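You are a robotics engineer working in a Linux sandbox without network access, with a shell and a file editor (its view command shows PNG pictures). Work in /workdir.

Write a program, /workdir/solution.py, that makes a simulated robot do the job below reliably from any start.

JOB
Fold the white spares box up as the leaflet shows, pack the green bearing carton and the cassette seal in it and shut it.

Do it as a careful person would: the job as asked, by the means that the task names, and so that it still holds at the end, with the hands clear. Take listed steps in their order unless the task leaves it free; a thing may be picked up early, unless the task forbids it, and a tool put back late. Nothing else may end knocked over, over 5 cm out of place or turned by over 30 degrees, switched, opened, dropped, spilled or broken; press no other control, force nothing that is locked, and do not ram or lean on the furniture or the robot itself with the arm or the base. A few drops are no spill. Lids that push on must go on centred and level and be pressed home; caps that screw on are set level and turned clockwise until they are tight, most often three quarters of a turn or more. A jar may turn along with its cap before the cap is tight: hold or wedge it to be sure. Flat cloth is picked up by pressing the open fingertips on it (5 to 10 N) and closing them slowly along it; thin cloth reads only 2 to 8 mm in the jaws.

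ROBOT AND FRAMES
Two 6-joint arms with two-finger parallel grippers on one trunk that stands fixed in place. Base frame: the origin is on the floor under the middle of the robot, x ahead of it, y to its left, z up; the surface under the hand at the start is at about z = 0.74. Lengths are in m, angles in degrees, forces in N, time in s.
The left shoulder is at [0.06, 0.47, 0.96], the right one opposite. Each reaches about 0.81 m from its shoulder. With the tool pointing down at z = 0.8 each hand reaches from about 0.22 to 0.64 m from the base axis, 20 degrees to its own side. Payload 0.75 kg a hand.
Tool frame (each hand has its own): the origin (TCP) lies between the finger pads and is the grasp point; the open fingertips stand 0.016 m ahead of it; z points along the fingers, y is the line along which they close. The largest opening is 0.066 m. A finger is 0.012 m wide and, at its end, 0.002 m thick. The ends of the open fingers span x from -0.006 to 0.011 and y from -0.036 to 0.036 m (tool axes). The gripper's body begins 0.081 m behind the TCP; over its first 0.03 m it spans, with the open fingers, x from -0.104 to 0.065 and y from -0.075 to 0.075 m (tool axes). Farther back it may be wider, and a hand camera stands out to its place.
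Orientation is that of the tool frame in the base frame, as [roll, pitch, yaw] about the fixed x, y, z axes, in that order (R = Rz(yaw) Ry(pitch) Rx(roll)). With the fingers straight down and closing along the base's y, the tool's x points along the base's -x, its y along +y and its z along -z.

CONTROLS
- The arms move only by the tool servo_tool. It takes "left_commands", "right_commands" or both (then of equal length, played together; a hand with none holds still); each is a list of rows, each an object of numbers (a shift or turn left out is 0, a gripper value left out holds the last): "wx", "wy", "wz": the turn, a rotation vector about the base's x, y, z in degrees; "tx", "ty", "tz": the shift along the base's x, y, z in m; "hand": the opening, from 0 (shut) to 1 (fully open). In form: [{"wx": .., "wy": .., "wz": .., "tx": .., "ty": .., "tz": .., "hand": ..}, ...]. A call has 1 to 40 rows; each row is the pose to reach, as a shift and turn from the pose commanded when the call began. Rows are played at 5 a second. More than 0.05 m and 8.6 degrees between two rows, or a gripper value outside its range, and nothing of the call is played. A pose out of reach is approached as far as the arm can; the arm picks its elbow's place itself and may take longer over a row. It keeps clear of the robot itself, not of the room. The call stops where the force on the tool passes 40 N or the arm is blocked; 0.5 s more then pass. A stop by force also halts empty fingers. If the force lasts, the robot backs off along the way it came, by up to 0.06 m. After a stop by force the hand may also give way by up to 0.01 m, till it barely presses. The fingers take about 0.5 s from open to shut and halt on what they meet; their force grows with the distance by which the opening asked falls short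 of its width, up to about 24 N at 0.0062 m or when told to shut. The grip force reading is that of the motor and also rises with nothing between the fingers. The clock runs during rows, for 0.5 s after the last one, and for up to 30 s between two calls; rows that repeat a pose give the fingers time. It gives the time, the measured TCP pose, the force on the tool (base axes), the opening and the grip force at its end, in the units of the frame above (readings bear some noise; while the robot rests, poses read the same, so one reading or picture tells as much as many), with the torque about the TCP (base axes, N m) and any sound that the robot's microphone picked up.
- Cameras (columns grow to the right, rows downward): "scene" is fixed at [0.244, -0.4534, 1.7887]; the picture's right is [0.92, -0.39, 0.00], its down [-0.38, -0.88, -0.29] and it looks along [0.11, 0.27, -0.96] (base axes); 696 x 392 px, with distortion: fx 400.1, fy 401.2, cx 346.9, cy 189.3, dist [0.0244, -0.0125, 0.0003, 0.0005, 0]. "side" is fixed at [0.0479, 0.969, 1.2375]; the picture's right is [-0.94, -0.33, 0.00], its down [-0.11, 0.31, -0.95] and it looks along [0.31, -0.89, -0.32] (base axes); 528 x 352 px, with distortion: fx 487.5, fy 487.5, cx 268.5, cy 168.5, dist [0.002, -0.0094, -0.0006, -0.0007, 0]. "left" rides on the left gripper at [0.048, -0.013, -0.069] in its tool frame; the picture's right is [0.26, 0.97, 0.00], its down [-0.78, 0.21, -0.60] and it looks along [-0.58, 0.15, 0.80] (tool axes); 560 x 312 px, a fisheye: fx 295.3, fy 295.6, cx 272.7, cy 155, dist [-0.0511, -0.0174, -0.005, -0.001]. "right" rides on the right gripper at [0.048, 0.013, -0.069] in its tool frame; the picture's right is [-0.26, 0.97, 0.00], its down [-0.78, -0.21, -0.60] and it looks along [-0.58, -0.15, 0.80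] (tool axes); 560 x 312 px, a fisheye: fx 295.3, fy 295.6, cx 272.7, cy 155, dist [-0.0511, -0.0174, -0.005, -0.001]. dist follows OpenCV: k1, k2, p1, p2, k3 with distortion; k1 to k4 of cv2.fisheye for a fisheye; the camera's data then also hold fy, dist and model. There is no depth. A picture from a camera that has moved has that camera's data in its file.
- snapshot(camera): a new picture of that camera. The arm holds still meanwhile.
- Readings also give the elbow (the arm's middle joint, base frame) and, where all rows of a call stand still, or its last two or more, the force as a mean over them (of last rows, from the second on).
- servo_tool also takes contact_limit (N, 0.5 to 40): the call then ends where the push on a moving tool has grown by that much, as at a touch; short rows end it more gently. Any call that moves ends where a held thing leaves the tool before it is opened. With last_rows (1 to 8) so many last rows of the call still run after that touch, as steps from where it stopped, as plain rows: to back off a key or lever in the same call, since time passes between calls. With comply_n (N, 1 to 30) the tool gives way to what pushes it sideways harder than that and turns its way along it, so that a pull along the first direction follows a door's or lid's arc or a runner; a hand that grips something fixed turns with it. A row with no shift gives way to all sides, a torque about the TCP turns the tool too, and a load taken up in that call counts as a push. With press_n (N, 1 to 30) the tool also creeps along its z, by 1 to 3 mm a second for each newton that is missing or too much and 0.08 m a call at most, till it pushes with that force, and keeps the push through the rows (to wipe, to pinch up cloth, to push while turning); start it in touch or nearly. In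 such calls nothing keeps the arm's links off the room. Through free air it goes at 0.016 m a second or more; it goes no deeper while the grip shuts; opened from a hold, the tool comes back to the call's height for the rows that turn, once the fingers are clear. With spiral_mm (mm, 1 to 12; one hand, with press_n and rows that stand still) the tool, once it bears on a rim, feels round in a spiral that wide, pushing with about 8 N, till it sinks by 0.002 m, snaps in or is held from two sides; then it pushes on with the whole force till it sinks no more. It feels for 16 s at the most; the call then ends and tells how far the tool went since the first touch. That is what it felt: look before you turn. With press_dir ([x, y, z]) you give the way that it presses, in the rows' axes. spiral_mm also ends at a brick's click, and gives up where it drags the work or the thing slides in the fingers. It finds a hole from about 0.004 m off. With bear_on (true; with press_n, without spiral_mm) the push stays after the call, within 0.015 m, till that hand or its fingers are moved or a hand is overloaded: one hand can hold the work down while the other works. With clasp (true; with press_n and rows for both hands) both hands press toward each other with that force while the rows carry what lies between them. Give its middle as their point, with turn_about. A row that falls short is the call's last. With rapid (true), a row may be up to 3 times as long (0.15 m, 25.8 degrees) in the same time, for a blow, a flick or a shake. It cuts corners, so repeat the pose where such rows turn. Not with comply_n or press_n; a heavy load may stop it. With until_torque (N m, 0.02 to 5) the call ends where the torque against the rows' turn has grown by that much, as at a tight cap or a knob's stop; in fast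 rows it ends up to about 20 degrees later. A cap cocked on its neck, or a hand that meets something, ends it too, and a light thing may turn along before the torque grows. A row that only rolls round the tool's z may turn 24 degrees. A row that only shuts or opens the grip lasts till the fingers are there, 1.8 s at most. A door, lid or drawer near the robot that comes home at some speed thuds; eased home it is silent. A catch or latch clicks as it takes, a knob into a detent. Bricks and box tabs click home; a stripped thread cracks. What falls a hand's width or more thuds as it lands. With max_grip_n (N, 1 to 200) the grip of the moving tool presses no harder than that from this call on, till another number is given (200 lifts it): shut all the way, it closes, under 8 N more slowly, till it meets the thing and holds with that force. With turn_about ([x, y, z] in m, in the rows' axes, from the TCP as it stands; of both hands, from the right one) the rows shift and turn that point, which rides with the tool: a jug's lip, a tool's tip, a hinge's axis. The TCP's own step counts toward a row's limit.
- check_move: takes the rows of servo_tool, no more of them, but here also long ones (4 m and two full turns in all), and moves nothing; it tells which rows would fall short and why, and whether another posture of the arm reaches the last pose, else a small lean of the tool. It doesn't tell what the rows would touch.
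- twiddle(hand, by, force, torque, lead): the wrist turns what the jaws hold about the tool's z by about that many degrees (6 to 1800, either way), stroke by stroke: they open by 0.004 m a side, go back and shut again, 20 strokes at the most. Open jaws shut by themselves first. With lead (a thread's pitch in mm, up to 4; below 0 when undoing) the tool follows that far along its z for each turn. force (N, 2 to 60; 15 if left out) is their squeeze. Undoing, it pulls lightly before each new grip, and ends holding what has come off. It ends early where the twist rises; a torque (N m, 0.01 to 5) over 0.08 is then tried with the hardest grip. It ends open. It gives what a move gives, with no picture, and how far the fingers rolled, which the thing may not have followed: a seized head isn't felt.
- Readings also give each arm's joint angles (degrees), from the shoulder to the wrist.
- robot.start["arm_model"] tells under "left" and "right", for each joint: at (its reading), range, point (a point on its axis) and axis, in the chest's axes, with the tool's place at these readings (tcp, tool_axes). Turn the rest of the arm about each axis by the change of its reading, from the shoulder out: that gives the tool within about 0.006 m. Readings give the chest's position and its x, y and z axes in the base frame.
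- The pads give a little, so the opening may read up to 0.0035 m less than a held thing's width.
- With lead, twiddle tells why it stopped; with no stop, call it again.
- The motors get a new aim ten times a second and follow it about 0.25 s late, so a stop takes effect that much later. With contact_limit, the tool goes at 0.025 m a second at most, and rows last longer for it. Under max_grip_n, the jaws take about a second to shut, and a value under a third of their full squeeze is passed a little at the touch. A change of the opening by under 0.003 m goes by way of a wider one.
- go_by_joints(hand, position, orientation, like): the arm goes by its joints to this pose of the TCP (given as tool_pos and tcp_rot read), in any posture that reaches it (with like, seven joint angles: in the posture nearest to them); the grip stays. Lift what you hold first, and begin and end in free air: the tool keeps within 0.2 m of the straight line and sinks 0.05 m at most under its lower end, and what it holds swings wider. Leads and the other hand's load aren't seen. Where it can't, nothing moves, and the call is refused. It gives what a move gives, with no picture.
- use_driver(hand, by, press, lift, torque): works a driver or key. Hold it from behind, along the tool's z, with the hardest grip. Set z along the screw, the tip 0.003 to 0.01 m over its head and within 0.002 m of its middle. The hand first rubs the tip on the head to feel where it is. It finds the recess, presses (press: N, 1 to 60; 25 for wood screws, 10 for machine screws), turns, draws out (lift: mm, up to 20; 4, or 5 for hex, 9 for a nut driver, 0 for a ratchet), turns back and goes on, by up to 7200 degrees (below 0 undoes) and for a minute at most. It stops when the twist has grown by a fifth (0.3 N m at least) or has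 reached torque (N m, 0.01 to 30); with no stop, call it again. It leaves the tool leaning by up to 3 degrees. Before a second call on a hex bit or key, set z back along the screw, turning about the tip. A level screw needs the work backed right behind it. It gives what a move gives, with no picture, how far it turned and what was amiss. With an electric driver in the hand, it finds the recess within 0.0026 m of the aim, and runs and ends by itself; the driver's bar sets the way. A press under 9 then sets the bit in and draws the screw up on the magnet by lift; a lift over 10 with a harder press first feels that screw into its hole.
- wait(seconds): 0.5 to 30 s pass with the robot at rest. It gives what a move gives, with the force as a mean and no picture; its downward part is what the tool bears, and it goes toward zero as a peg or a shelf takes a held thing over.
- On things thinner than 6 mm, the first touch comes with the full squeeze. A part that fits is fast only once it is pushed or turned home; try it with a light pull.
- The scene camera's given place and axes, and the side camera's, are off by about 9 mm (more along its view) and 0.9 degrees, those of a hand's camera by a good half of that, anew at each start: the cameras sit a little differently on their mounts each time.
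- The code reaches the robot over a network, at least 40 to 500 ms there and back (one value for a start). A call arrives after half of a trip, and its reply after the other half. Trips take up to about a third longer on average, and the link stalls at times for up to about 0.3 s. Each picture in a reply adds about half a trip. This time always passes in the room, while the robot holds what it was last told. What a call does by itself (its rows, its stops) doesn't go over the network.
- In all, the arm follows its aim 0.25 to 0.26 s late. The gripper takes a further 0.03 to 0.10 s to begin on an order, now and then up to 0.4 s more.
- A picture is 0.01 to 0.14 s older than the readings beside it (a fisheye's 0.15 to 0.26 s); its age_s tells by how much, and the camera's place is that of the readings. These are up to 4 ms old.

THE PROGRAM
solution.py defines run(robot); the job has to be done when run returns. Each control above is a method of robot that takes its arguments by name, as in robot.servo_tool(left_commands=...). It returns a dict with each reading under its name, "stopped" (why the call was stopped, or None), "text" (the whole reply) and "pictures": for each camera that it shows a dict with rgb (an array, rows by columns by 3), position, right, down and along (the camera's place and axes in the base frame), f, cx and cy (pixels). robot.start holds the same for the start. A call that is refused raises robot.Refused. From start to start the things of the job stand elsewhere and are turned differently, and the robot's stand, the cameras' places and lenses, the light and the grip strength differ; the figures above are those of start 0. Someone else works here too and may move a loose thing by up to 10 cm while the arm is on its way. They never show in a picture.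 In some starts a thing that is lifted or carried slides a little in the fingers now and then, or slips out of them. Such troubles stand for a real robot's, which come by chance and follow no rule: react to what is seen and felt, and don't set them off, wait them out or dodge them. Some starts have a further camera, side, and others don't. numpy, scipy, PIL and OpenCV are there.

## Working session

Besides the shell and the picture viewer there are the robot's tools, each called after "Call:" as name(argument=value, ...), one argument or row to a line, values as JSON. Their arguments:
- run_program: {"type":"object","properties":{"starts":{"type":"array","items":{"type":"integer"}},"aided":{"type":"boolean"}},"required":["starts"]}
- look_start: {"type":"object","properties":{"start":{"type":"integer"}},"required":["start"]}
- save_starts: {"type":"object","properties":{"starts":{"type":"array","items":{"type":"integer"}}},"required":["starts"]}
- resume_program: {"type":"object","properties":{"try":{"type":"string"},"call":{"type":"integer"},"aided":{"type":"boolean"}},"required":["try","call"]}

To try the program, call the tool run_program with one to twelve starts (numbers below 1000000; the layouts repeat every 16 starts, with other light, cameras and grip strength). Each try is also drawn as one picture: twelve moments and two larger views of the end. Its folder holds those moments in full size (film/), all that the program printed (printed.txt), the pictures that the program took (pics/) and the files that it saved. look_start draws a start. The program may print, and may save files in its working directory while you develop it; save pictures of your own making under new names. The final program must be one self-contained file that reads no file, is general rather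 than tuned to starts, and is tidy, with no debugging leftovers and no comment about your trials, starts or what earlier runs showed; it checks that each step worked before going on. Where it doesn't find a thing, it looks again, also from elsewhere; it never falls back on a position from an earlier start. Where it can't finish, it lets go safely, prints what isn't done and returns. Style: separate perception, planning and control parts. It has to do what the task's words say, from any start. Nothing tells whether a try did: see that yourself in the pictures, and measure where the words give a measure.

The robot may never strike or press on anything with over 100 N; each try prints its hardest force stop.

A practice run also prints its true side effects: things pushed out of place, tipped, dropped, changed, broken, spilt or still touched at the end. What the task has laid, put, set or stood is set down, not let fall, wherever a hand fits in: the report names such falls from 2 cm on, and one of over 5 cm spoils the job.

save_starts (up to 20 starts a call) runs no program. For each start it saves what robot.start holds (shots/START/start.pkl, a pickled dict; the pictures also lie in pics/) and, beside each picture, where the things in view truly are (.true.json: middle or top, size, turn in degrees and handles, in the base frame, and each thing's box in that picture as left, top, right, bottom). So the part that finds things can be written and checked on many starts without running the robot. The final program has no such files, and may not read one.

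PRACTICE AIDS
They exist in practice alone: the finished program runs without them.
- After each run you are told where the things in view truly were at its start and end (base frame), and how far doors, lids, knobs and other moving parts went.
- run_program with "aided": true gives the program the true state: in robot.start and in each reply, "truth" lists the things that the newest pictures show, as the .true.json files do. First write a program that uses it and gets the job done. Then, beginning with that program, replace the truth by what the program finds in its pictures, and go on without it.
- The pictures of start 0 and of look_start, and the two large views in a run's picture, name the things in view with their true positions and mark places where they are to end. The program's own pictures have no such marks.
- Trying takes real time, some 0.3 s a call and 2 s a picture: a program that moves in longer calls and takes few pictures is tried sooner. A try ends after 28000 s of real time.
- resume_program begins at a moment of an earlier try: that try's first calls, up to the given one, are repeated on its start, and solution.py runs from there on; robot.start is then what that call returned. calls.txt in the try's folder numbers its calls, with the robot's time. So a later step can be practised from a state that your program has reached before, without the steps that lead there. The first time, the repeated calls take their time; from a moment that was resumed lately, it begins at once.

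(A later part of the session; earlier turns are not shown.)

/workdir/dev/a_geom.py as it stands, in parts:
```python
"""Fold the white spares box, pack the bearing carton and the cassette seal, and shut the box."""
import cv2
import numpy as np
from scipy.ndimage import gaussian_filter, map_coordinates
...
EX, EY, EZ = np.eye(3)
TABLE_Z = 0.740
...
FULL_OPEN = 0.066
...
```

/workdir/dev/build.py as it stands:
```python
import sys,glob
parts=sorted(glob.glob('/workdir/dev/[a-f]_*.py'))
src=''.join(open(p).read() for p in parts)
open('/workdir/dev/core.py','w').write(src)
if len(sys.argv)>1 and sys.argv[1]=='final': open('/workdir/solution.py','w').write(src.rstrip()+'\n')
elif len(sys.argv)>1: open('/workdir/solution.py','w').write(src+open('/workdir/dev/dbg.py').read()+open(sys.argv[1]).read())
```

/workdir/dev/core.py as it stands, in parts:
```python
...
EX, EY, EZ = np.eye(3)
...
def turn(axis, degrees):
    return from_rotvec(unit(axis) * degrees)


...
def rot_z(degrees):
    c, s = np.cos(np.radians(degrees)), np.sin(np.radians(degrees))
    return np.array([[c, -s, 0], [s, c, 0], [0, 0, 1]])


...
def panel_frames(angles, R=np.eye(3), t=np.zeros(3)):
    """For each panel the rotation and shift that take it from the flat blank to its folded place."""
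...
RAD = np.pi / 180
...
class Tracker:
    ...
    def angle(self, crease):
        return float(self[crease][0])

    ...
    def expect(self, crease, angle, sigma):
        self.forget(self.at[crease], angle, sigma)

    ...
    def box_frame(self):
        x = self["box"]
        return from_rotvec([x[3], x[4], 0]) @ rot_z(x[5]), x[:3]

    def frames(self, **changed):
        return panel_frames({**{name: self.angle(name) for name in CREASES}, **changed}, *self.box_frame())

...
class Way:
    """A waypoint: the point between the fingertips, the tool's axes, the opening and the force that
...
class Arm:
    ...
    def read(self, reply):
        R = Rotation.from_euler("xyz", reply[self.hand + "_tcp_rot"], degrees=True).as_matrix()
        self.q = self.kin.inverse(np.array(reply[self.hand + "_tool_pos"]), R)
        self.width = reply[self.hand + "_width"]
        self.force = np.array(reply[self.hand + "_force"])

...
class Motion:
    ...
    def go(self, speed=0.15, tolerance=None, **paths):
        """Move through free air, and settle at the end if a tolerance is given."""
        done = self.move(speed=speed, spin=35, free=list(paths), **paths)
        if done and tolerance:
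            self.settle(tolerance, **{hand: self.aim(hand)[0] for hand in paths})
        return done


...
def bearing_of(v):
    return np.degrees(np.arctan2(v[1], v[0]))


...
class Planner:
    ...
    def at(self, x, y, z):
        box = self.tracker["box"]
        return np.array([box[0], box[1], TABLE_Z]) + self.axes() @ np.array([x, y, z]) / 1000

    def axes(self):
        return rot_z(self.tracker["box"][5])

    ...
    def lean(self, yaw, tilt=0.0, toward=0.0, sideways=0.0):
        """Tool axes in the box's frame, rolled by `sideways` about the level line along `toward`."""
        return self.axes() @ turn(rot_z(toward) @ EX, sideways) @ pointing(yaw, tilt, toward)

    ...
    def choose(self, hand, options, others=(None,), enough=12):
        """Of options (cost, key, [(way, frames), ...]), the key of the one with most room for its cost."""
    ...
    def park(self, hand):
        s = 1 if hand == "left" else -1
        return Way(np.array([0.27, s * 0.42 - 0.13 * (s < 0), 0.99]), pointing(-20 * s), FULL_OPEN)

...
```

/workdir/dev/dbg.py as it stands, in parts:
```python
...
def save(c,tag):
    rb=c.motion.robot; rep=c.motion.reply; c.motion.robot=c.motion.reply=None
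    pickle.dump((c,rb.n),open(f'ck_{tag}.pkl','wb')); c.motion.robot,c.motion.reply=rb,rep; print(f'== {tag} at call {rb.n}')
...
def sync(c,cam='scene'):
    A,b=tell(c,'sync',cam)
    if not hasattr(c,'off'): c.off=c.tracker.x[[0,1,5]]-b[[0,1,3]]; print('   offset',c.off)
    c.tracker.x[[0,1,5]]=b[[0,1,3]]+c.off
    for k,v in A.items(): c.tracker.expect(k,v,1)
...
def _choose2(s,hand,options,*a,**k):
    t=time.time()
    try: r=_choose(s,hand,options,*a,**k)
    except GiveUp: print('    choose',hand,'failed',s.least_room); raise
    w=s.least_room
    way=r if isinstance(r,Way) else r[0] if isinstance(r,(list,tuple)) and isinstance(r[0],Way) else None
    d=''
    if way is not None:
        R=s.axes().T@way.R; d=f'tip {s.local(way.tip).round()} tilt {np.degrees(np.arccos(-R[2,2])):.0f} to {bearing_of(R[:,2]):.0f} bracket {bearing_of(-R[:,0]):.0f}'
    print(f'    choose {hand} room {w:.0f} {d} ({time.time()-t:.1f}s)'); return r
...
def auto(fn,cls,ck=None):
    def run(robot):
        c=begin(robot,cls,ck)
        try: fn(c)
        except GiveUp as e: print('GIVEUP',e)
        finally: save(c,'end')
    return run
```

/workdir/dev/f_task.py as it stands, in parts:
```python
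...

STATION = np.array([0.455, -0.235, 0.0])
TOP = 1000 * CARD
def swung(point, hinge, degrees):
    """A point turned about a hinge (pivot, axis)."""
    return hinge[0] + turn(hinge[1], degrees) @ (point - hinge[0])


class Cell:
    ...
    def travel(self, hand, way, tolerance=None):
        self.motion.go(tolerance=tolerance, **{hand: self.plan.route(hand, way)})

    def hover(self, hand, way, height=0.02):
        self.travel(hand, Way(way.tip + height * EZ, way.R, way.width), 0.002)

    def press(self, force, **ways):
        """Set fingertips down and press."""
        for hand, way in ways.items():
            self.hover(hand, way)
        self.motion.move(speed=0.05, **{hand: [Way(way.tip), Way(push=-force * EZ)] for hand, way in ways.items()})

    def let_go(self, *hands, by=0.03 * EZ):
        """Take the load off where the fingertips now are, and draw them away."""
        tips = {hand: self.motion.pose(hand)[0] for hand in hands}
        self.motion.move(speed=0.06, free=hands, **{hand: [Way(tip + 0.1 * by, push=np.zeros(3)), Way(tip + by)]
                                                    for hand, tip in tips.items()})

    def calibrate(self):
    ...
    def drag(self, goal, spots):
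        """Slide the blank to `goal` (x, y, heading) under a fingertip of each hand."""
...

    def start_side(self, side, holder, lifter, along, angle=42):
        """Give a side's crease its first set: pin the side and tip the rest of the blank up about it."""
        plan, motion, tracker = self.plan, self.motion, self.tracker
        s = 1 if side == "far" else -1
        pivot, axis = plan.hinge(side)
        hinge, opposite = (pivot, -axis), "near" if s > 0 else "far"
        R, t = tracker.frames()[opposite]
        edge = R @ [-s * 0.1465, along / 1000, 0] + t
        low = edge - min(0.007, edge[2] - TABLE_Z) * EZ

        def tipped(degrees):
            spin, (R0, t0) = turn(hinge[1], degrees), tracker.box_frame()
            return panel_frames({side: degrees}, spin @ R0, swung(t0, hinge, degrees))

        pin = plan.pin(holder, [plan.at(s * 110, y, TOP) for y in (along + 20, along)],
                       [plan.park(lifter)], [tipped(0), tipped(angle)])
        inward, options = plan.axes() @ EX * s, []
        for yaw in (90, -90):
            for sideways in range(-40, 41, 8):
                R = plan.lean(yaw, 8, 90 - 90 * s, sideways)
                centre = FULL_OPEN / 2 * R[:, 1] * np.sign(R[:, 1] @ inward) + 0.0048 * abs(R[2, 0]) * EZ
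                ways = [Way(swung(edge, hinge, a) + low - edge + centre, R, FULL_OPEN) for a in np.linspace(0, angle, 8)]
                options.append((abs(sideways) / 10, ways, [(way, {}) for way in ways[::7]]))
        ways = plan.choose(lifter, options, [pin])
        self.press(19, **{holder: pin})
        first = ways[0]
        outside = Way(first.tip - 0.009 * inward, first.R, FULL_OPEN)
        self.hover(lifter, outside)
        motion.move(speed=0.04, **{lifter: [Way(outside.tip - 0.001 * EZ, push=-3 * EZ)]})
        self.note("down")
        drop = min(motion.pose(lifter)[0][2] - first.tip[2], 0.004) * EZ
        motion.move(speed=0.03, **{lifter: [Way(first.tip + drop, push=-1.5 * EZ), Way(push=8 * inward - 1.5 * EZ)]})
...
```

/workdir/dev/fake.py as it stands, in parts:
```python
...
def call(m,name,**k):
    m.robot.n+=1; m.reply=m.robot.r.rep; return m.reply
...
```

```bash
cd /workdir; python - <<'E'
s=open('dev/f_task.py').read()
s=s.replace('''        for yaw in (90, -90):
            for sideways in range(-40, 41, 8):
                R = plan.lean(yaw, 8, 90 - 90 * s, sideways)
                centre = FULL_OPEN / 2 * R[:, 1] * np.sign(R[:, 1] @ inward) + 0.0048 * abs(R[2, 0]) * EZ
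                ways = [Way(swung(edge, hinge, a) + low - edge + centre, R, FULL_OPEN) for a in np.linspace(0, angle, 8)]
                options.append((abs(sideways) / 10, ways, [(way, {}) for way in ways[::7]]))
''','''        for yaw, tilt, sideways in product((90, -90), (8, 16, 24, 32, 40), range(-40, 41, 8)):
            R = plan.lean(yaw, tilt, 90 - 90 * s, sideways)
            centre = FULL_OPEN / 2 * R[:, 1] * np.sign(R[:, 1] @ inward) + 0.0048 * abs(R[2, 0]) * EZ
            ways = [Way(swung(edge, hinge, a) + low - edge + centre, R, FULL_OPEN) for a in np.linspace(0, angle, 8)]
            cost = abs(sideways) / 10 + (tilt / 3 if edge[2] < TABLE_Z + 0.004 else abs(tilt - 32) / 8)
            options.append((cost, ways, [(way, {}) for way in ways[::7]]))
''')
s=s.replace("STATION = np.array([0.455, -0.235, 0.0])","STATION = np.array([0.43, -0.235, -18.0])")
open('dev/f_task.py','w').write(s)
s=open('dev/a_geom.py').read()
s=s.replace('import cv2\n','from itertools import product\n\nimport cv2\n',1)
open('dev/a_geom.py','w').write(s)
E
cat > tmp/x.py <<'E'
def main(c):
    c.calibrate(); sync(c); save(c,'cal')
    c.drag(STATION,{'left':(-30,180),'right':(0,-125)}); c.note('dragged'); sync(c); save(c,'drag')
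    c.start_side('near','left','right',65); c.tracker.expect('near',19,3); sync(c); save(c,'near')
    c.start_side('far','right','left',70); sync(c)
run=auto(main,Cell)
E
python dev/build.py tmp/x.py; time python dev/fake.py
```

```text
    choose left room 5 tip [-27. 177.   6.] tilt 36 to -44 bracket -44 (0.0s)
    choose right room 12 tip [   0. -125.    3.] tilt 0 to 25 bracket 25 (0.0s)
    choose left room 8 tip [-107.   82.    6.] tilt 37 to -46 bracket -46 (0.2s)
    choose right room 12 tip [114.  64.   6.] tilt 18 to 117 bracket 90 (0.0s)
    choose right room 12 tip [113.  93.   4.] tilt 12 to 48 bracket 48 (0.0s)
    choose left room 10 tip [-118.   79.   32.] tilt 46 to -26 bracket -90 (0.0s)
real	0m1.170s
user	0m1.326s
sys	0m0.040s
```

Call:
run_program(
  starts=[11],
  aided=true,
)

```text
start 11: the program ran to its end; ended at 128 s after 49 calls; force stops 0; side effects: spares box right front ear is still touched; picture: runs/024_start11/film.png
truly, at the start (base frame, m): white spares box middle [0.476, -0.253, 0.741], turned 171.0 degrees; green bearing carton middle [0.411, 0.088, 0.754], turned -12.0 degrees; white spares box inside top [0.475, -0.254, 0.743], turned 171.0 degrees; cassette seal middle [0.436, 0.18, 0.752], turned 165.0 degrees; white spares box back wall middle [0.455, -0.378, 0.741], turned to -0.0 degrees (shut 90.0, open 0.0); white spares box right side middle [0.356, -0.233, 0.741], turned to 0.0 degrees (shut 90.0, open 0.0); white spares box right back ear middle [0.335, -0.357, 0.741], turned to 0.0 degrees (shut 90.0, open 0.0); white spares box left side middle [0.596, -0.273, 0.741], turned to 0.0 degrees (shut 90.0, open 0.0); white spares box left back ear middle [0.575, -0.397, 0.741], turned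 to 0.0 degrees (shut 90.0, open 0.0); white spares box lid middle [0.435, -0.498, 0.741], turned to 0.0 degrees (shut 90.0, open 0.0); white spares box front wall middle [0.496, -0.128, 0.741], turned to -0.0 degrees (shut 90.0, open 0.0); blue order tray middle [0.423, 0.134, 0.746], turned -15.0 degrees; white spares box right lid wing middle [0.324, -0.483, 0.741], turned to 0.0 degrees (shut 90.0, open 0.0); white spares box right front ear middle [0.377, -0.107, 0.741], turned to -0.0 degrees (shut 90.0, open 0.0); white spares box wall top middle [0.501, -0.1, 0.741], turned to -0.0 degrees (shut 90.0, open 0.0); white spares box left lid wing middle [0.545, -0.519, 0.741], turned to 0.0 degrees (shut 90.0, open 0.0)
truly, at the end (base frame, m): white spares box middle [0.436, -0.225, 0.792], turned 161.0 degrees; green bearing carton middle [0.411, 0.088, 0.754], turned -12.0 degrees; white spares box inside top [0.436, -0.227, 0.793], turned 161.0 degrees; cassette seal middle [0.436, 0.18, 0.752], turned 165.0 degrees; white spares box right front ear middle [0.377, -0.072, 0.852], turned to 2.4 degrees (shut 90.0, open 0.0); white spares box left front ear middle [0.591, -0.146, 0.78], turned to 1.3 degrees (shut 90.0, open 0.0); white spares box front wall middle [0.481, -0.108, 0.806], turned to 0.9 degrees (shut 90.0, open 0.0); white spares box left side middle [0.546, -0.264, 0.766], turned to 26.5 degrees (shut 90.0, open 0.0); white spares box wall top middle [0.492, -0.081, 0.809], turned to -0.1 degrees (shut 90.0, open 0.0); white spares box inner wall middle [0.502, -0.056, 0.813], turned to 0.1 degrees (shut 90.0, open 0.0); white spares box right side middle [0.331, -0.19, 0.837], turned to 22.2 degrees (shut 90.0, open 0.0); white spares box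 left back ear middle [0.501, -0.382, 0.753], turned to 0.2 degrees (shut 90.0, open 0.0); white spares box back wall middle [0.391, -0.343, 0.781], turned to 6.1 degrees (shut 90.0, open 0.0); blue order tray middle [0.423, 0.134, 0.746], turned -15.0 degrees; white spares box right back ear middle [0.286, -0.307, 0.823], turned to 0.1 degrees (shut 90.0, open 0.0); box leaflet middle [0.827, -0.217, 0.873], turned -95.0 degrees
truly, parts that move: white spares box back wall turns from 90 (shut) to 0 (open) degrees: -0 at the start, -0 to 17 on the way, 6.1 at the end; white spares box right side turns from 90 (shut) to 0 (open) degrees: 0 at the start, 0 to 43.3 on the way, 22.2 at the end; white spares box right back ear turns from 90 (shut) to 0 (open) degrees: 0 at the start, 0 to 0.1 on the way, 0.1 at the end; white spares box left side turns from 90 (shut) to 0 (open) degrees: 0 at the start, 0 to 54 on the way, 26.5 at the end; white spares box left back ear turns from 90 (shut) to 0 (open) degrees: 0 at the start, 0 to 0.2 on the way, 0.2 at the end; white spares box lid turns from 90 (shut) to 0 (open) degrees: 0 at the start, 0 to 0 on the way, 0 at the end; white spares box front wall turns from 90 (shut) to 0 (open) degrees: -0 at the start, -0 to 5.4 on the way, 0.9 at the end; white spares box right lid wing turns from 90 (shut) to 0 (open) degrees: 0 at the start, 0 to 0.1 on the way, 0.1 at the end
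F[17. -1.  5.] w66 far=8 near=43 front=4 back=11 [400 -218 809 -16 43]
 30 back | l [-111.6   82.7    5.7] e[-4.4  0.7  0.6] F[-0.  0. 25.] w0 | r [101.8  66.6  67.8] e[-2.5  2.9  7.8] F[ 2. -9.  5.] w66 far=2 near=14 front=3 back=3 [423 -225 764 -17 14]
 31 off | l [-111.5   82.7    5.6] e[-4.3  0.8  0.5] F[-0. -2. 25.] w0 | r [120.1  66.7  88.1] e[-1.7  0.1  0.3] F[-13.  -4.  -0.] w66 far=1 near=12 front=3 back=2 [423 -225 761 -17 12]
 32 free | l [-111.9   84.2   35.1] e[-0.5  1.5 -0.5] F[  6. -14.  -6.] w0 | r [120.7  66.7  88.1] e[-1.2  0.   0.3] F[-11.  -4.   0.] w66 near=17 far=1 [425 -224 741 -17 0]
 33 sync TRUE {'near': 17.1, 'far': 1.2} [  0.425  -0.224   0.741 -17.      0.   ]
== near at call 33
    choose right room 12 tip [113.  94.   4.] tilt 12 to 48 bracket 48 (0.0s)
    choose left room 12 tip [-119.   76.   31.] tilt 43 to -18 bracket -90 (0.0s)
 40 down | l [-129.9   76.6   25.9] e[-1.9  0.7 -3.9] F[-2.  9.  4.] w66 | r [112.1  92.9   5. ] e[-1.  -0.6  1.3] F[-1. -0. 24.] w0 near=17 [424 -225 742 -17 0]
 41 in | l [-86.3 100.   32.2] e[32.7 24.1  6.3] F[-6.  4.  2.] w66 | r [112.3  92.7   4.9] e[-0.8 -0.8  1.2] F[ 3.  2. 25.] w0 far=4 near=33 [424 -224 748 -17 4]
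 42 lift | l [-59.5 114.7  68.8] e[23.9 14.7 11.5] F[-5. -4. -6.] w66 | r [112.3  92.7   4.9] e[-0.8 -0.8  1.2] F[ 2.  1. 24.] w0 ffe=1 front=2 far=17 near=27 back=5 [427 -224 770 -18 17]
 43 lift | l [-27.1 133.8 130.3] e[32.3 33.8  1.5] F[-0. -2. -8.] w66 | r [112.3  92.8   5.1] e[-0.9 -0.8  1.4] F[ 1.  1. 26.] w0 nfe=1 ffe=1 far=38 front=5 near=22 back=9 [442 -225 802 -20 38]
 44 lift | l [  9.  137.8 173.9] e[ 23.6  37.8 -15.6] F[-15.  25.  -5.] w66 | r [111.6  92.9   5.5] e[-1.5 -0.6  1.8] F[ 3.  1. 27.] w0 nfe=1 ffe=1 far=54 front=2 near=22 back=17 [459 -229 823 -22 54]
 46 back | l [-41.9 132.2  91.9] e[36.  32.2 10. ] F[ 0. -2.  3.] w66 | r [111.1  92.4   4.7] e[-2.  -1.1  1. ] F[ 2.  2. 26.] w0 ffe=2 nfe=1 front=4 far=27 near=22 back=8 [431 -224 785 -18 27]
 47 off | l [-62.  131.5 114. ] e[-0.  -0.7  2.1] F[  6. -13.  -5.] w66 | r [111.1  92.4   4.7] e[-2.1 -1.1  1. ] F[ 2.  2. 26.] w0 nfe=2 ffe=2 far=27 front=4 near=22 back=8 [432 -224 785 -19 27]
 48 free | l [-63.6 130.9 114.6] e[-1.7 -1.3  2.7] F[  5. -11.  -5.] w66 | r [111.9  93.7  37.8] e[0.8 1.3 3.1] F[ 0.  0. -6.] w0 nfe=2 ffe=1 far=26 near=22 back=6 [436 -225 792 -19 19]
 49 sync TRUE {'nfe': 2.4, 'ffe': 1.3, 'far': 26.5, 'near': 22.2, 'back': 6.1} [  0.436  -0.225   0.792 -19.     19.   ]
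== end at call 49
```

```bash
cd /workdir; head -c 3300 runs/024_start11/printed.txt
```

```text
 13 sync TRUE {} [ 0.476 -0.253  0.741 -9.     0.   ]
   offset [-0.0029 -0.0013 -0.3602]
== cal at call 13
    choose left room 5 tip [-27. 177.   6.] tilt 36 to -43 bracket -43 (0.0s)
    choose right room 12 tip [   0. -125.    3.] tilt 0 to 25 bracket 25 (0.0s)
 18 dragged | l [-35.4 180.2  37.6] e[-1.4  0.2  0. ] F[ 7. -9. -6.] w0 | r [  -6.  -122.7   31.5] e[-0.7  0.9 -1. ] F[ 0. -0. -7.] w0  [428 -231 741 -17 0]
 19 sync TRUE {} [  0.428  -0.231   0.741 -17.      0.   ]
== drag at call 19
    choose left room 8 tip [-107.   82.    5.] tilt 30 to -47 bracket -47 (0.1s)
    choose right room 12 tip [114.  64.   6.] tilt 18 to 117 bracket 90 (0.0s)
 24 down | l [-108.2   82.8    5.6] e[-1.   0.8  0.5] F[ 1. -4. 21.] w0 | r [123.7  62.2   7.2] e[ 0.9 -1.5  2.5] F[-8. -5. 11.] w65  [427 -228 742 -17 0]
 25 in | l [-110.1   82.8    5.6] e[-3.   0.8  0.5] F[-2.  0. 28.] w0 | r [109.7  63.7   9.5] e[-4.2  0.   2.3] F[16. -4. -3.] w66  [425 -227 742 -17 0]
 26 lift | l [-110.6   82.8    5.6] e[-3.4  0.8  0.5] F[-1. -2. 27.] w0 | r [107.3  63.9  41.6] e[-1.1  0.2  6.7] F[22. -2. -3.] w66 far=2 near=7 front=1 back=2 [424 -227 754 -17 7]
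 27 lift | l [-111.1   82.6    5.6] e[-4.   0.7  0.5] F[ 0. -1. 26.] w0 | r [ 84.8  64.2 116.7] e[-3.8  0.4  8.3] F[20. -1.  2.] w66 nfe=2 far=5 near=25 front=3 back=7 [416 -224 783 -17 25]
 28 lift | l [-111.2   82.6    5.8] e[-4.1  0.6  0.7] F[-1.  0. 28.] w0 | r [ 40.   65.6 179.9] e[-7.2  1.8  7.8] F[17. -1.  5.] w66 far=8 near=43 front=4 back=11 [400 -218 809 -16 43]
 30 back | l [-111.6   82.7    5.7] e[-4.4  0.7  0.6] F[-0.  0. 25.] w0 | r [101.8  66.6  67.8] e[-2.5  2.9  7.8] F[ 2. -9.  5.] w66 far=2 near=14 front=3 back=3 [423 -225 764 -17 14]
 31 off | l [-111.5   82.7    5.6] e[-4.3  0.8  0.5] F[-0. -2. 25.] w0 | r [120.1  66.7  88.1] e[-1.7  0.1  0.3] F[-13.  -4.  -0.] w66 far=1 near=12 front=3 back=2 [423 -225 761 -17 12]
 32 free | l [-111.9   84.2   35.1] e[-0.5  1.5 -0.5] F[  6. -14.  -6.] w0 | r [120.7  66.7  88.1] e[-1.2  0.   0.3] F[-11.  -4.   0.] w66 near=17 far=1 [425 -224 741 -17 0]
 33 sync TRUE {'near': 17.1, 'far': 1.2} [  0.425  -0.224   0.741 -17.      0.   ]
== near at call 33
    choose right room 12 tip [113.  94.   4.] tilt 12 to 48 bracket 48 (0.0s)
    choose left room 12 tip [-119.   76.   31.] tilt 43 to -18 bracket -90 (0.0s)
 40 down | l [-129.9   76.6   25.9] e[-1.9  0.7 -3.9] F[-2.  9.  4.] w66 | r [112.1  92.9   5. ] e[-1.  -0.6  1.3] F[-1. -0. 24.] w0 near=17 [424 -225 742 -17 0]
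 41 in | l [-86.3 100.   32.2] e[32.7 24.1  6.3] F[-6.  4.  2.] w66 | r [112.3  92.7   4.9] e[-0.8 -0.8  1.2] F[ 3.  2. 25.] w0 far=4 near=33 [424 -224 748 -17 4]
 42 lift | l [-59.5 114.7  68.8] e[23.9 14.7 11.5] F[-5. -4. -6.] w66 | r [112.3  92.7   4.9] e[-0.8 -0.8  1.2] F[ 2.  1. 24.] w0 ffe=1 front=2 far=17 near=27 back=5 [427 -224 770 -18 17]
 43 lift | l [-27.1 133.8 130.3] e[32.3 33.8  1.5] F[-0. -2. -8.] w66 | r [112.3  92.8   5.1] e[-0.9 -0.8  1.4] F[ 1.  1. 26.] w0 nfe=1 ffe=1 far=38 front=5 near=22 back=9 [442 -225 802 -20 38]
 44 lift | l [  9.  137.8 173.9] e[ 23.6  37.8 -15.6] F[-15.  25.  -5.] w66 | r [111.6  92.9   5.5] e[-1.5 -0.6  1.8] F[ 3.  1. 27.] w0 nfe=1 ffe=1 far=54 front=2 near=22 back=17 [459 -229 823 -22 54]
 46 back | l [-41.9 132.2  91.9] e[36.  32.2 10. ] F[ 0. -2.
```

View /workdir/runs/024_start11/film.png

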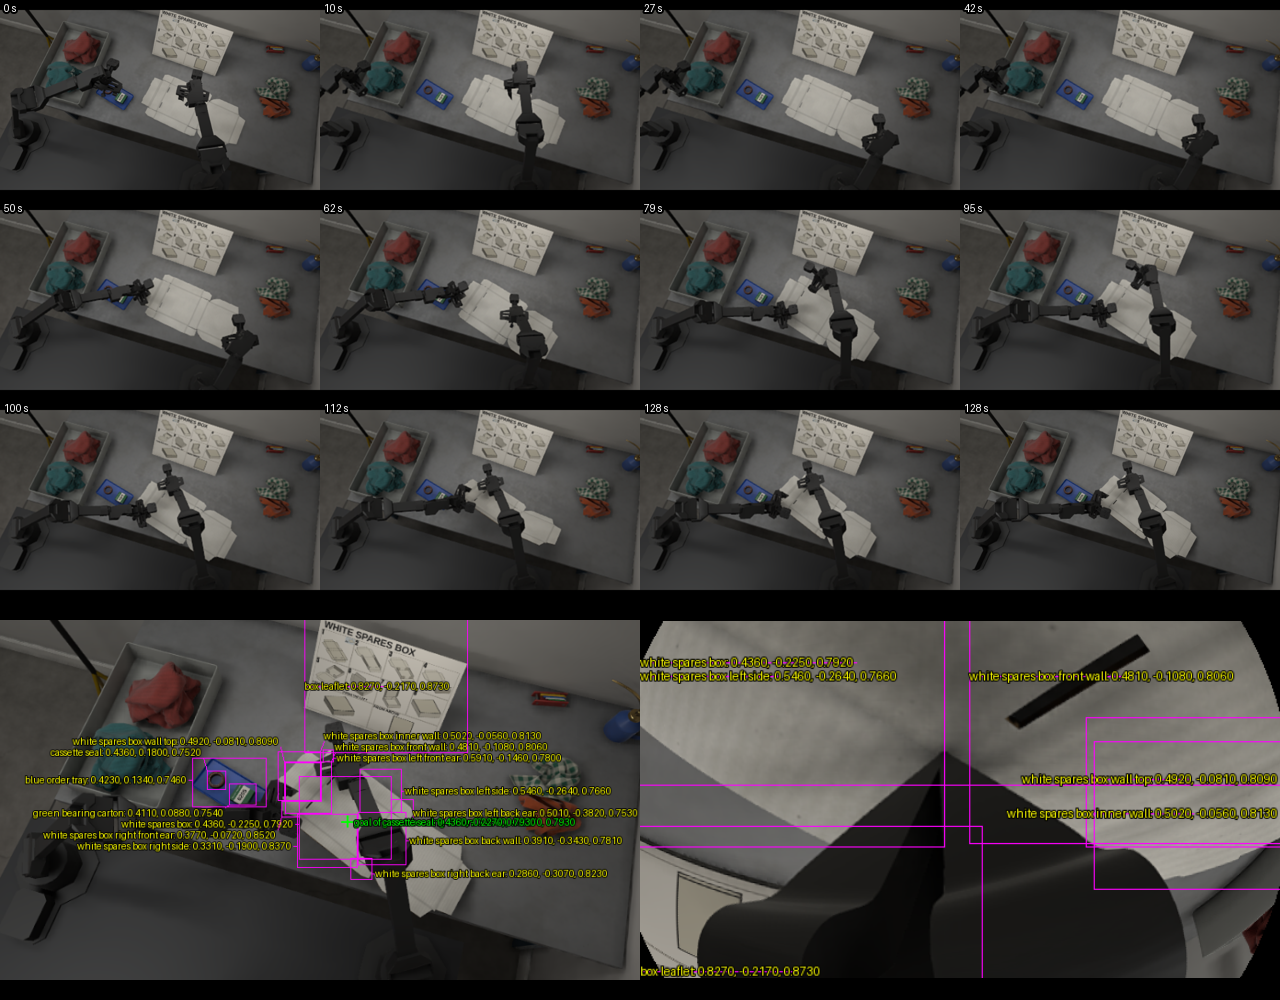

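```bash
cd /workdir; python - <<'E'
s=open('dev/f_task.py').read()
i=s.index('    def start_side(')
s=s[:i]+'''    def edge_postures(self, inward, tilts, sideways=range(-40, 41, 8)):
        """Open-hand postures whose lower finger faces `inward`: tilt, roll, axes, and finger-to-middle offset."""
        toward = bearing_of(inward @ self.plan.axes())
        for yaw, tilt, roll in product((90, -90), tilts, sideways):
            R = self.plan.lean(toward + yaw, tilt, toward, roll)
            yield tilt, roll, R, FULL_OPEN / 2 * R[:, 1] * np.sign(R[:, 1] @ inward) + 0.0048 * abs(R[2, 0]) * EZ

    def catch_edge(self, hand, way, inward):
        """Slide a fingertip along the table against a flat edge; return how far off the plan it ends."""
        motion, outside = self.motion, Way(way.tip - 0.009 * inward, way.R, way.width)
        self.hover(hand, outside)
        motion.move(speed=0.04, **{hand: [Way(outside.tip - 0.001 * EZ, push=-3 * EZ)]})
        drop = min(motion.pose(hand)[0][2] - way.tip[2], 0.004) * EZ
        motion.move(speed=0.03, **{hand: [Way(way.tip + drop, push=-1.5 * EZ), Way(push=8 * inward - 1.5 * EZ)]})
        self.note("in")
        return motion.pose(hand)[0] - way.tip

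    def start_side(self, side, holder, lifter, along, angle):
        """Give a side's crease its first set: pin the side and tip the rest of the blank up about it."""
        plan, motion, tracker = self.plan, self.motion, self.tracker
        s = 1 if side == "far" else -1
        pivot, axis = plan.hinge(side)
        hinge, inward, angles = (pivot, -axis), plan.axes() @ EX * s, np.linspace(0, angle, 8)
        R, t = tracker.frames()["near" if s > 0 else "far"]
        edge = R @ [-s * 0.1465, along / 1000, 0] + t
        raised = edge[2] > TABLE_Z + 0.009
        grasp = edge + 0.015 * inward * raised + (TABLE_Z + 0.003 * raised - edge[2]) * EZ

        def tipped(degrees):
            spin, (R0, t0) = turn(hinge[1], degrees), tracker.box_frame()
            return panel_frames({side: degrees}, spin @ R0, swung(t0, hinge, degrees))

        pin = plan.pin(holder, [plan.at(s * 111, y, TOP) for y in (along + 20, along)],
                       [plan.park(lifter)], [tipped(0), tipped(angle)])
        options = []
        for tilt, roll, R, centre in self.edge_postures(inward, (40, 34) if raised else (8, 16)):
            ways = [Way(swung(grasp, hinge, a) + centre, R, FULL_OPEN) for a in angles]
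            options.append((abs(roll) / 10 + abs(tilt - 40 * raised) / 3, ways, [(way, {}) for way in ways[::7]]))
        ways = plan.choose(lifter, options, [pin])
        self.press(19, **{holder: pin})
        outside = Way(ways[0].tip - 0.026 * inward, ways[0].R, FULL_OPEN)
        if raised:
            self.hover(lifter, outside)
            motion.go(speed=0.05, tolerance=0.0015, **{lifter: [outside]})
        else:
            shift = self.catch_edge(lifter, ways[0], inward)
            for way, a in zip(ways, angles):
                way.tip, way.push = way.tip + shift, turn(hinge[1], a) @ (7 * inward + 1.5 * EZ)
        motion.move(speed=0.05, **{lifter: ways})
        self.note("lift")
        motion.call("wait", seconds=6)
        motion.move(speed=0.07, **{lifter: ways[6:1:-1]})
        self.let_go(holder)
        self.note("back")
        motion.move(speed=0.05, **{lifter: [Way(way.tip, push=0 * EZ) for way in ways[1::-1]] + [outside]})
        self.let_go(lifter)
        self.note("free")

    def fold_side(self, side, hand="right"):
        """Fold a side over with one hand: one finger stays on the floor while the other brings the edge round."""
        plan, motion, arm = self.plan, self.motion, self.arms[hand]
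        bearing = 0 if side == "far" else 180
        out = plan.axes() @ rot_z(bearing) @ EX
        options = []
        for yaw, roll, along in product((90, -90), (0, -10, 10, -20, 20), (0, -40, 40)):
            def pose(inside, tilt, width, height=0, yaw=yaw, roll=roll, along=along):
                R = plan.lean(bearing + yaw, tilt, bearing, roll)
                foot = plan.at(0, along, TOP + height) + (0.0965 - inside / 1000) * out + 0.0048 * abs(R[2, 0]) * EZ
                return Way(foot + width / 2000 * R[:, 1] * np.sign(R[:, 1] @ out), R, width / 1000)
            path = [(pose(10, tilt, width), {}) for tilt, width in ((0, 66), (25, 55), (47, 12))]
            options.append((abs(roll) / 3 + abs(along) / 40, pose, path))
        pose = plan.choose(hand, options, enough=10)

        def reach_of(angle, inside):
            return np.array([inside + 50 * np.cos(angle * RAD), 50 * np.sin(angle * RAD) - 1.3])

        def move(*ways, **options):
            motion.move(speed=0.04, spin=20, options=options, **{hand: list(ways)})

        rest, inside = self.tracker.angle(side), 10
        self.hover(hand, pose(inside, 2, 66), 0.035)
        move(pose(inside, 2, 66), Way(push=-16 * EZ))
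        self.note("down", [hand])
        for last in (False, True):
            across, height = reach_of(rest, inside)
            grab = pose(inside, 2, across - 0.1 * height)
            grab.width = 0.0
            move(grab, Way(), Way(), Way(), Way(), max_grip_n=13)
            self.note("grab", [hand])
            for tilts in ((10, 18), (26, 34), (41, 47)):
                ways = [pose(inside, tilt, 1000 * arm.width - 2) for tilt in tilts]
                for way in ways:
                    way.width = 0.0
                move(*ways)
                self.note(f"tilt {tilts[1]}", [hand])
            if not last:
                motion.call("wait", seconds=3)
                move(Way(width=arm.width), pose(inside, 47, 66), pose(inside, 25, 66), pose(inside, 2, 66), max_grip_n=200)
                self.note("reset", [hand])
                rest = 42
        for grip in (16, 20, 24):
            way = pose(inside, 47, max(1000 * arm.width - 12, 6))
            way.width = 0.0
            move(way, Way(), max_grip_n=grip)
            self.note(f"grip {grip}", [hand])
        motion.call("wait", seconds=10)
        self.note("held", [hand])
        move(Way(width=arm.width, push=-6 * EZ), pose(inside, 47, 25), pose(inside, 47, 50), pose(inside, 15, 50), max_grip_n=200)
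        self.let_go(hand, by=0.065 * EZ)
        self.note("free", [hand])


'''
open('dev/f_task.py','w').write(s)
s=open('dev/dbg.py').read()
s=s.replace("    way=r if isinstance","    if callable(r): r0=r; d=r.__defaults__; print(f'    choose {hand} room {w:.0f} {d}'); return r\n    way=r if isinstance")
open('dev/dbg.py','w').write(s)
E
cat > tmp/x.py <<'E'
def main(c):
    sync(c); c.tracker.expect('near',17,3)
    c.start_side('far','right','left',70,50); c.tracker.expect('far',23,3); sync(c); save(c,'far')
    c.travel('left',c.plan.park('left'))
    c.fold_side('far'); sync(c); save(c,'farup')
    c.fold_side('near'); sync(c)
run=auto(main,Cell,('024','near'))
E
python dev/build.py tmp/x.py; time python dev/fake.py
```

```text
    choose right room 12 tip [111.  92.   3.] tilt 12 to 73 bracket -12 (0.1s)
    choose left room 8 tip [-104.   79.   24.] tilt 46 to -26 bracket -90 (0.0s)
    choose right room 5 (0, 90, 0, 0)
    choose right room 5 (0, 90, 0, 0)
real	0m1.349s
user	0m1.301s
sys	0m0.085s
```

Call:
resume_program(
  try="024_start11",
  call=33,
  aided=true,
)

```text
start 11: the program ran to its end; ended at 244 s after 56 calls; force stops 2, the hardest at 41 N; side effects: none; picture: runs/025_start11/film.png
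truly, at the start (base frame, m): white spares box middle [0.476, -0.253, 0.741], turned 171.0 degrees; green bearing carton middle [0.411, 0.088, 0.754], turned -12.0 degrees; white spares box inside top [0.475, -0.254, 0.743], turned 171.0 degrees; cassette seal middle [0.436, 0.18, 0.752], turned 165.0 degrees; white spares box back wall middle [0.455, -0.378, 0.741], turned to -0.0 degrees (shut 90.0, open 0.0); white spares box right side middle [0.356, -0.233, 0.741], turned to 0.0 degrees (shut 90.0, open 0.0); white spares box right back ear middle [0.335, -0.357, 0.741], turned to 0.0 degrees (shut 90.0, open 0.0); white spares box left side middle [0.596, -0.273, 0.741], turned to 0.0 degrees (shut 90.0, open 0.0); white spares box left back ear middle [0.575, -0.397, 0.741], turned to 0.0 degrees (shut 90.0, open 0.0); white spares box lid middle [0.435, -0.498, 0.741], turned to 0.0 degrees (shut 90.0, open 0.0); white spares box front wall middle [0.496, -0.128, 0.741], turned to -0.0 degrees (shut 90.0, open 0.0); blue order tray middle [0.423, 0.134, 0.746], turned -15.0 degrees; white spares box right lid wing middle [0.324, -0.483, 0.741], turned to 0.0 degrees (shut 90.0, open 0.0); white spares box right front ear middle [0.377, -0.107, 0.741], turned to -0.0 degrees (shut 90.0, open 0.0); white spares box wall top middle [0.501, -0.1, 0.741], turned to -0.0 degrees (shut 90.0, open 0.0); white spares box left lid wing middle [0.545, -0.519, 0.741], turned to 0.0 degrees (shut 90.0, open 0.0)
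truly, at the end (base frame, m): white spares box middle [0.395, -0.211, 0.741], turned 163.0 degrees; green bearing carton middle [0.411, 0.088, 0.754], turned -12.0 degrees; white spares box inside top [0.395, -0.213, 0.743], turned 163.0 degrees; cassette seal middle [0.436, 0.18, 0.752], turned 165.0 degrees; white spares box right side middle [0.299, -0.181, 0.766], turned to 79.4 degrees (shut 90.0, open 0.0); white spares box right back ear middle [0.261, -0.301, 0.766], turned to -0.6 degrees (shut 90.0, open 0.0); white spares box right front ear middle [0.336, -0.059, 0.766], turned to -0.8 degrees (shut 90.0, open 0.0); white spares box back wall middle [0.357, -0.332, 0.742], turned to 0.0 degrees (shut 90.0, open 0.0); white spares box front wall middle [0.433, -0.09, 0.742], turned to 0.2 degrees (shut 90.0, open 0.0); white spares box wall top middle [0.441, -0.063, 0.742], turned to -0.0 degrees (shut 90.0, open 0.0); white spares box left side middle [0.504, -0.245, 0.759], turned to 44.2 degrees (shut 90.0, open 0.0); white spares box inner wall middle [0.45, -0.037, 0.742], turned to 0.0 degrees (shut 90.0, open 0.0); white spares box left back ear middle [0.467, -0.366, 0.759], turned to 0.2 degrees (shut 90.0, open 0.0); white spares box left front ear middle [0.542, -0.124, 0.759], turned to 0.6 degrees (shut 90.0, open 0.0); teal t-shirt middle [0.423, 0.452, 0.794], its own corners (two of the hem, then the upper outer ends) [[0.483, 0.459, 0.746], [0.472, 0.485, 0.745], [0.504, 0.453, 0.758], [0.461, 0.548, 0.783]], the middle of its top edge [0.403, 0.502, 0.848], 10% lying open; white spares box right lid wing middle [0.213, -0.418, 0.742], turned to 1.2 degrees (shut 90.0, open 0.0)
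truly, parts that move: white spares box back wall turns from 90 (shut) to 0 (open) degrees: -0 at the start, -0 to 14 on the way, 0 at the end; white spares box right side turns from 90 (shut) to 0 (open) degrees: 0 at the start, 0 to 134.1 on the way, 79.4 at the end; white spares box right back ear turns from 90 (shut) to 0 (open) degrees: 0 at the start, -0.6 to 0.1 on the way, -0.6 at the end; white spares box left side turns from 90 (shut) to 0 (open) degrees: 0 at the start, 0 to 79.9 on the way, 44.2 at the end; white spares box left back ear turns from 90 (shut) to 0 (open) degrees: 0 at the start, 0 to 0.2 on the way, 0.2 at the end; white spares box lid turns from 90 (shut) to 0 (open) degrees: 0 at the start, 0 to 0 on the way, 0 at the end; white spares box front wall turns from 90 (shut) to 0 (open) degrees: -0 at the start, -0 to 4.6 on the way, 0.2 at the end; white spares box right lid wing turns from 90 (shut) to 0 (open) degrees: 0 at the start, 0 to 1.3 on the way, 1.2 at the end
=44 nw=1 [415 -222 741 -21 0]
 73 grab | r [-114.    -0.5    4.3] e[-0.3 -0.5  0.7] F[-5. -5. 20.] w51 near=22 far=44 nw=1 [414 -221 741 -21 0]
 74 tilt 18 | r [-113.2   -0.9   10.7] e[-3.3 -0.9  0.4] F[-11.  -4.  26.] w50 near=39 far=44 nw=1 [414 -221 741 -20 0]
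 75 tilt 34 | r [-110.1   -1.4   16.9] e[-3.9 -1.4  0.9] F[-15.  -2.  34.] w48 near=55 far=44 nw=1 [414 -221 741 -20 0]
   ! 76 stopped in row 4 (right hand): the force on the tool passed its limit at 40 N (the readings are from after the stop); the commanded pose is now the measured one ['stops so far: 1, the hardest at 40 N', 'stopped in row 4 (right hand): the force on the tool passed its limit at 40 N (the readings are from after the stop); the commanded pose is now the measured one']
 76 tilt 47 | r [-109.3    0.9   21.5] e[0. 0. 0.] F[3. 2. 0.] w52 near=27 far=44 nw=1 [417 -221 741 -20 0]
 78 reset | r [-118.8    2.3    4.5] e[0.6 2.3 0.6] F[6. 6. 2.] w66 near=27 far=44 nw=1 [418 -221 741 -21 0]
 79 grab | r [-112.6    2.2    4.2] e[-4.1  2.2  0.8] F[-9. -6. 17.] w45 near=27 far=44 nw=1 [417 -220 741 -20 0]
 80 tilt 18 | r [-112.8    2.5   10.5] e[-5.9  2.5  1.2] F[-8. -4. 13.] w42 near=43 far=44 nw=1 [418 -220 741 -20 0]
 81 tilt 34 | r [-110.     2.3   16.9] e[-6.9  2.3  2.9] F[-9. -2. 16.] w42 near=60 far=44 nw=1 [418 -220 741 -20 0]
 82 tilt 47 | r [-106.3    2.2   21.6] e[-6.3  2.2  4.5] F[-9. -3. 16.] w40 near=74 far=44 nw=1 [418 -220 741 -20 0]
 83 grip 16 | r [-105.8    2.5   21.6] e[-9.5  2.5  8.5] F[-14.  -7.  24.] w40 near=75 far=44 nw=1 [418 -220 741 -20 0]
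 84 grip 20 | r [-103.5    2.5   25.7] e[-7.3  2.5 12.6] F[-11.  -7.  32.] w33 near=81 far=44 nw=1 [418 -220 741 -20 0]
   ! 85 stopped in row 2 (right hand): the force on the tool passed its limit at 41 N (the readings are from after the stop); the commanded pose is now the measured one ['stops so far: 2, the hardest at 41 N', 'stopped in row 2 (right hand): the force on the tool passed its limit at 41 N (the readings are from after the stop); the commanded pose is now the measured one']
 85 grip 24 | r [-96.    3.   31.6] e[0. 0. 0.] F[ 1. -1.  1.] w6 near=124 far=44 nw=1 [401 -213 743 -19 1]
 86 held | r [-99.6   3.3  30. ] e[-3.6  0.3 -1.6] F[-0. -1.  2.] w2 near=134 far=44 nw=1 [392 -208 744 -19 2]
 88 free | r [-121.    -3.6   68.7] e[-6.1 -1.4 -6.3] F[ 1.  0. -6.] w50 near=79 far=44 nw=1 [395 -211 741 -17 0]
 89 sync TRUE {'near': 79.4, 'far': 44.2, 'nw': 1.2} [  0.395  -0.211   0.741 -17.      0.   ]
== end at call 89
```

```bash
cd /workdir; head -c 4300 runs/025_start11/printed.txt | cut -c1-200
```

```text
 34 sync TRUE {'near': 17.1, 'far': 1.2} [  0.425  -0.224   0.741 -17.      0.   ]
    choose right room 12 tip [111.  92.   3.] tilt 12 to 73 bracket -12 (0.1s)
    choose left room 8 tip [-104.   79.   24.] tilt 46 to -26 bracket -90 (0.0s)
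 43 lift | l [-26.8  75.4 194.9] e[-4.7 -3.3 -1.8] F[-10.  19.  -3.] w66 | r [111.3  90.6   4.2] e[-0.1 -1.3  1.1] F[ 3.  2. 27.] w0 far=45 near=31 front=5 back=13 nw=1 [454 -234 812 -16 46]
 46 back | l [-98.5  78.2  79. ] e[-1.8 -0.4 -1. ] F[0. 1. 2.] w66 | r [111.6  90.3  35.8] e[ 0.8 -0.   2. ] F[-0.  0. -6.] w0 ffe=1 near=23 far=18 front=1 back=1 [428 -229 769 -16 11]
 48 free | l [-130.7   79.5   56.1] e[-0.7  0.1  1. ] F[ 3. -8. -6.] w66 | r [112.3  91.1  37.9] e[1.5 0.8 4.1] F[ 1.  0. -4.] w0 ffe=1 far=18 near=23 [429 -230 741 -17 0]
 49 sync TRUE {'ffe': 1.0, 'far': 18.3, 'near': 22.6} [  0.429  -0.23    0.741 -17.      0.   ]
== far at call 49
    choose right room 5 (0, 90, 0, 0)
 52 down | r [120.4   0.2   4.8] e[1.  0.2 0.9] F[ 6.  2. 24.] w66 far=18 ffe=1 near=23 fw=1 [429 -230 741 -17 0]
 53 grab | r [116.5  -1.1   4.6] e[ 2.  -1.1  1. ] F[8. 2. 9.] w46 far=20 near=22 fw=1 [423 -229 741 -17 0]
 54 tilt 18 | r [109.   -4.2  11.2] e[ 1.8 -4.2  1.8] F[11.  4. 13.] w43 far=35 near=22 fw=1 [416 -224 741 -19 0]
 55 tilt 34 | r [106.6  -4.3  17.7] e[ 3.  -4.3  3.5] F[ 9.  2. 15.] w43 far=50 near=22 fw=1 [415 -223 741 -20 0]
 56 tilt 47 | r [104.   -2.9  22.6] e[ 3.4 -2.9  4.8] F[ 5. -0. 31.] w43 far=62 near=22 fw=1 [415 -223 741 -20 0]
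 58 reset | r [115.7  -2.3   3.9] e[-3.8 -2.3  0.1] F[-16.  -7.  25.] w66 far=33 near=22 fw=1 [415 -223 741 -20 0]
 59 grab | r [106.3  -1.5   4.6] e[-2.2 -1.5  1.2] F[ 6.  3. 12.] w40 far=33 near=22 fw=1 [418 -223 741 -20 0]
 60 tilt 18 | r [104.5  -1.7  10.2] e[-0.1 -1.7  1.6] F[11.  4. 11.] w38 far=50 near=22 fw=1 [416 -223 741 -20 0]
 61 tilt 34 | r [102.1  -1.6  15.9] e[ 0.5 -1.6  3. ] F[ 9.  4. 14.] w37 far=66 near=22 fw=1 [415 -222 741 -21 0]
 62 tilt 47 | r [100.2   0.1  20.1] e[1.7 0.1 4.5] F[ 8.  0. 28.] w37 far=78 near=22 fw=1 [415 -222 741 -21 0]
 63 grip 16 | r [100.1   0.1  20.3] e[4.9 0.1 8.3] F[ 7.  1. 32.] w37 far=79 near=22 fw=1 [415 -222 741 -21 0]
 64 grip 20 | r [99.9  0.3 20.6] e[4.8 0.3 8.6] F[ 6.  0. 34.] w36 far=79 near=22 fw=1 [415 -222 741 -21 0]
 65 grip 24 | r [99.9  0.2 20.7] e[5.  0.2 9.1] F[ 6. -0. 34.] w36 far=80 near=22 fw=1 [415 -222 741 -21 0]
 66 held | r [99.5  0.1 20.7] e[4.7 0.1 9.1] F[ 4. -1. 36.] w36 far=80 near=22 fw=1 [414 -222 741 -21 0]
 68 free | r [109.6   2.1  76.1] e[1.9 1.  1.3] F[ 0.  0. -5.] w50 far=44 near=22 fw=1 [415 -222 741 -21 0]
 69 sync TRUE {'far': 44.3, 'near': 22.1, 'fw': 1.3} [  0.415  -0.222   0.741 -21.      0.   ]
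== farup at call 69
    choose right room 5 (0, 90, 0, 0)
 72 down | r [-120.    -0.1    4.5] e[-0.5 -0.1  0.7] F[ 1.  0. 24.] w66 near=22 far=44 nw=1 [415 -222 741 -21 0]
 73 grab | r [-114.    -0.5    4.3] e[-0.3 -0.5  0.7] F[-5. -5. 20.] w51 near=22 far=44 nw=1 [414 -221 741 -21 0]
 74 tilt 18 | r [-113.2   -0.9   10.7] e[-3.3 -0.9  0.4] F[-11.  -4.  26.] w50 near=39 far=44 nw=1 [414 -221 741 -20 0]
 75 tilt 34 | r [-110.1   -1.4   16.9] e[-3.9 -1.4  0.9] F[-15.  -2.  34.] w48 near=55 far=44 nw=1 [414 -221 741 -20 0]
   ! 76 stopped in row 4 (right hand): the force on the tool passed its limit at 40 N (the readings are from after the stop); the commanded pose is now the measured one ['stops so far: 1, the hardest 
 76 tilt 47 | r [-109.3    0.9   21.5] e[0. 0. 0.] F[3. 2. 0.] w52 near=27 far=44 nw=1 [417 -221 741 -20 0]
 78 reset | r [-118.8    2.3    4.5] e[0.6 2.3 0.6] F[6. 6. 2.] w66 near=27 far=44 nw=1 [418 -221 741 -21 0]
 79 grab | r [-112.6    2.2    4.2] e[-4.1  2.2  0.8] F[-9. -6. 17.] w45 near=27 far=44 nw=1 [417 -220 741 -20 0]
 80 tilt 18 | r [-112.8    2.5   10.5] e[-5.9  2.5  1.2] F[-8. -4. 13.] w42 near=43 far=44 nw=1 [418 -220 741 -20 0]
 81 tilt 34 | r [-110.     2.3   16.9] e[-6.9  2.3  2.9] F[-9. -2. 16.] w42 near=60 far=44 nw=1 [418 -220 741 -20 0]
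 82 tilt 47 | r [-106.3    2.2   21.6] e[-6.3  2.2  4.5] F[-9. -3. 16.] w40 near=74 far=44 nw=1 [418 -220 741 -20 0]
 83 grip 16
```

```bash
cd /workdir; python - <<'E'
s=open('dev/f_task.py').read()
i=s.index('    def fold_side(')
s=s[:i]+'''    def fold_side(self, side, hand="right"):
        """Fold a side over with one hand: the jaws close on it as its edge comes up, and then lean over."""
        plan, motion, arm = self.plan, self.motion, self.arms[hand]
        bearing, rest = 0 if side == "far" else 180, self.tracker.angle(side)
        out = plan.axes() @ rot_z(bearing) @ EX
        depth = min(50 * np.sin(rest * RAD) - 1.5, 32)
        stages = [(angle, 0) for angle in np.linspace(rest, 88, 8)] + [(88 + tilt, tilt) for tilt in np.linspace(6, 50, 6)]
        options = []
        for yaw, roll, along in product((90, -90), (0, -10, 10, -20, 20), (0, -40, 40)):
            def pose(angle, tilt, width=None, clear=0, yaw=yaw, roll=roll, along=along):
                R = plan.lean(bearing + yaw, tilt, bearing, roll)
                width = depth / np.tan((angle - tilt) * RAD) + 1 if width is None else width
                edge = plan.at(0, along, 1.4 + 50 * np.sin(angle * RAD)) + (0.0965 + 0.05 * np.cos(angle * RAD)) * out
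                across = R[:, 1] * np.sign(R[:, 1] @ out)
                return Way(edge + (depth * R[:, 2] + (clear - width / 2) * across) / 1000, R, width / 1000)
            options.append((abs(roll) / 3 + abs(along) / 40, pose, [(pose(*stages[i]), {}) for i in (0, 7, 10, 13)]))
        pose = plan.choose(hand, options, enough=10)

        def move(*ways, **options):
            return motion.move(speed=0.04, spin=20, options=options, **{hand: list(ways)})

        astride = pose(rest, 0, 66, 9)
        self.hover(hand, astride, 0.03 + depth / 1000)
        move(astride, Way(push=-3 * EZ))
        self.note("down", [hand])
        ways = [pose(*stage) for stage in stages]
        for way, short in zip(ways, [0, 0.003] + [0.007] * 12):
            way.width = max(way.width - short, 0)
        for k in range(0, 14, 2):
            move(*ways[k:k + 2])
            self.note(f"stage {stages[k + 1][0]:.0f}", [hand])
        motion.call("wait", seconds=10)
        self.note("held", [hand])
        move(*[pose(88 + tilt, tilt, 0) for tilt in (40, 30, 20, 10, 0)])
        move(Way(width=0.03, push=0 * EZ), Way())
        self.let_go(hand, by=0.05 * EZ)
        self.note("free", [hand])


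'''
open('dev/f_task.py','w').write(s)
E
cat > tmp/x.py <<'E'
def main(c):
    sync(c)
    c.travel('left',c.plan.park('left'))
    c.fold_side('far'); sync(c); save(c,'farup')
    c.fold_side('near'); sync(c)
run=auto(main,Cell,('025','far'))
E
python dev/build.py tmp/x.py; time python dev/fake.py
```

```text
    choose right room 10 (None, 0, 90, 0, 0)
    choose right room 10 (None, 0, 90, 0, 0)
real	0m0.747s
user	0m0.770s
sys	0m0.079s
```

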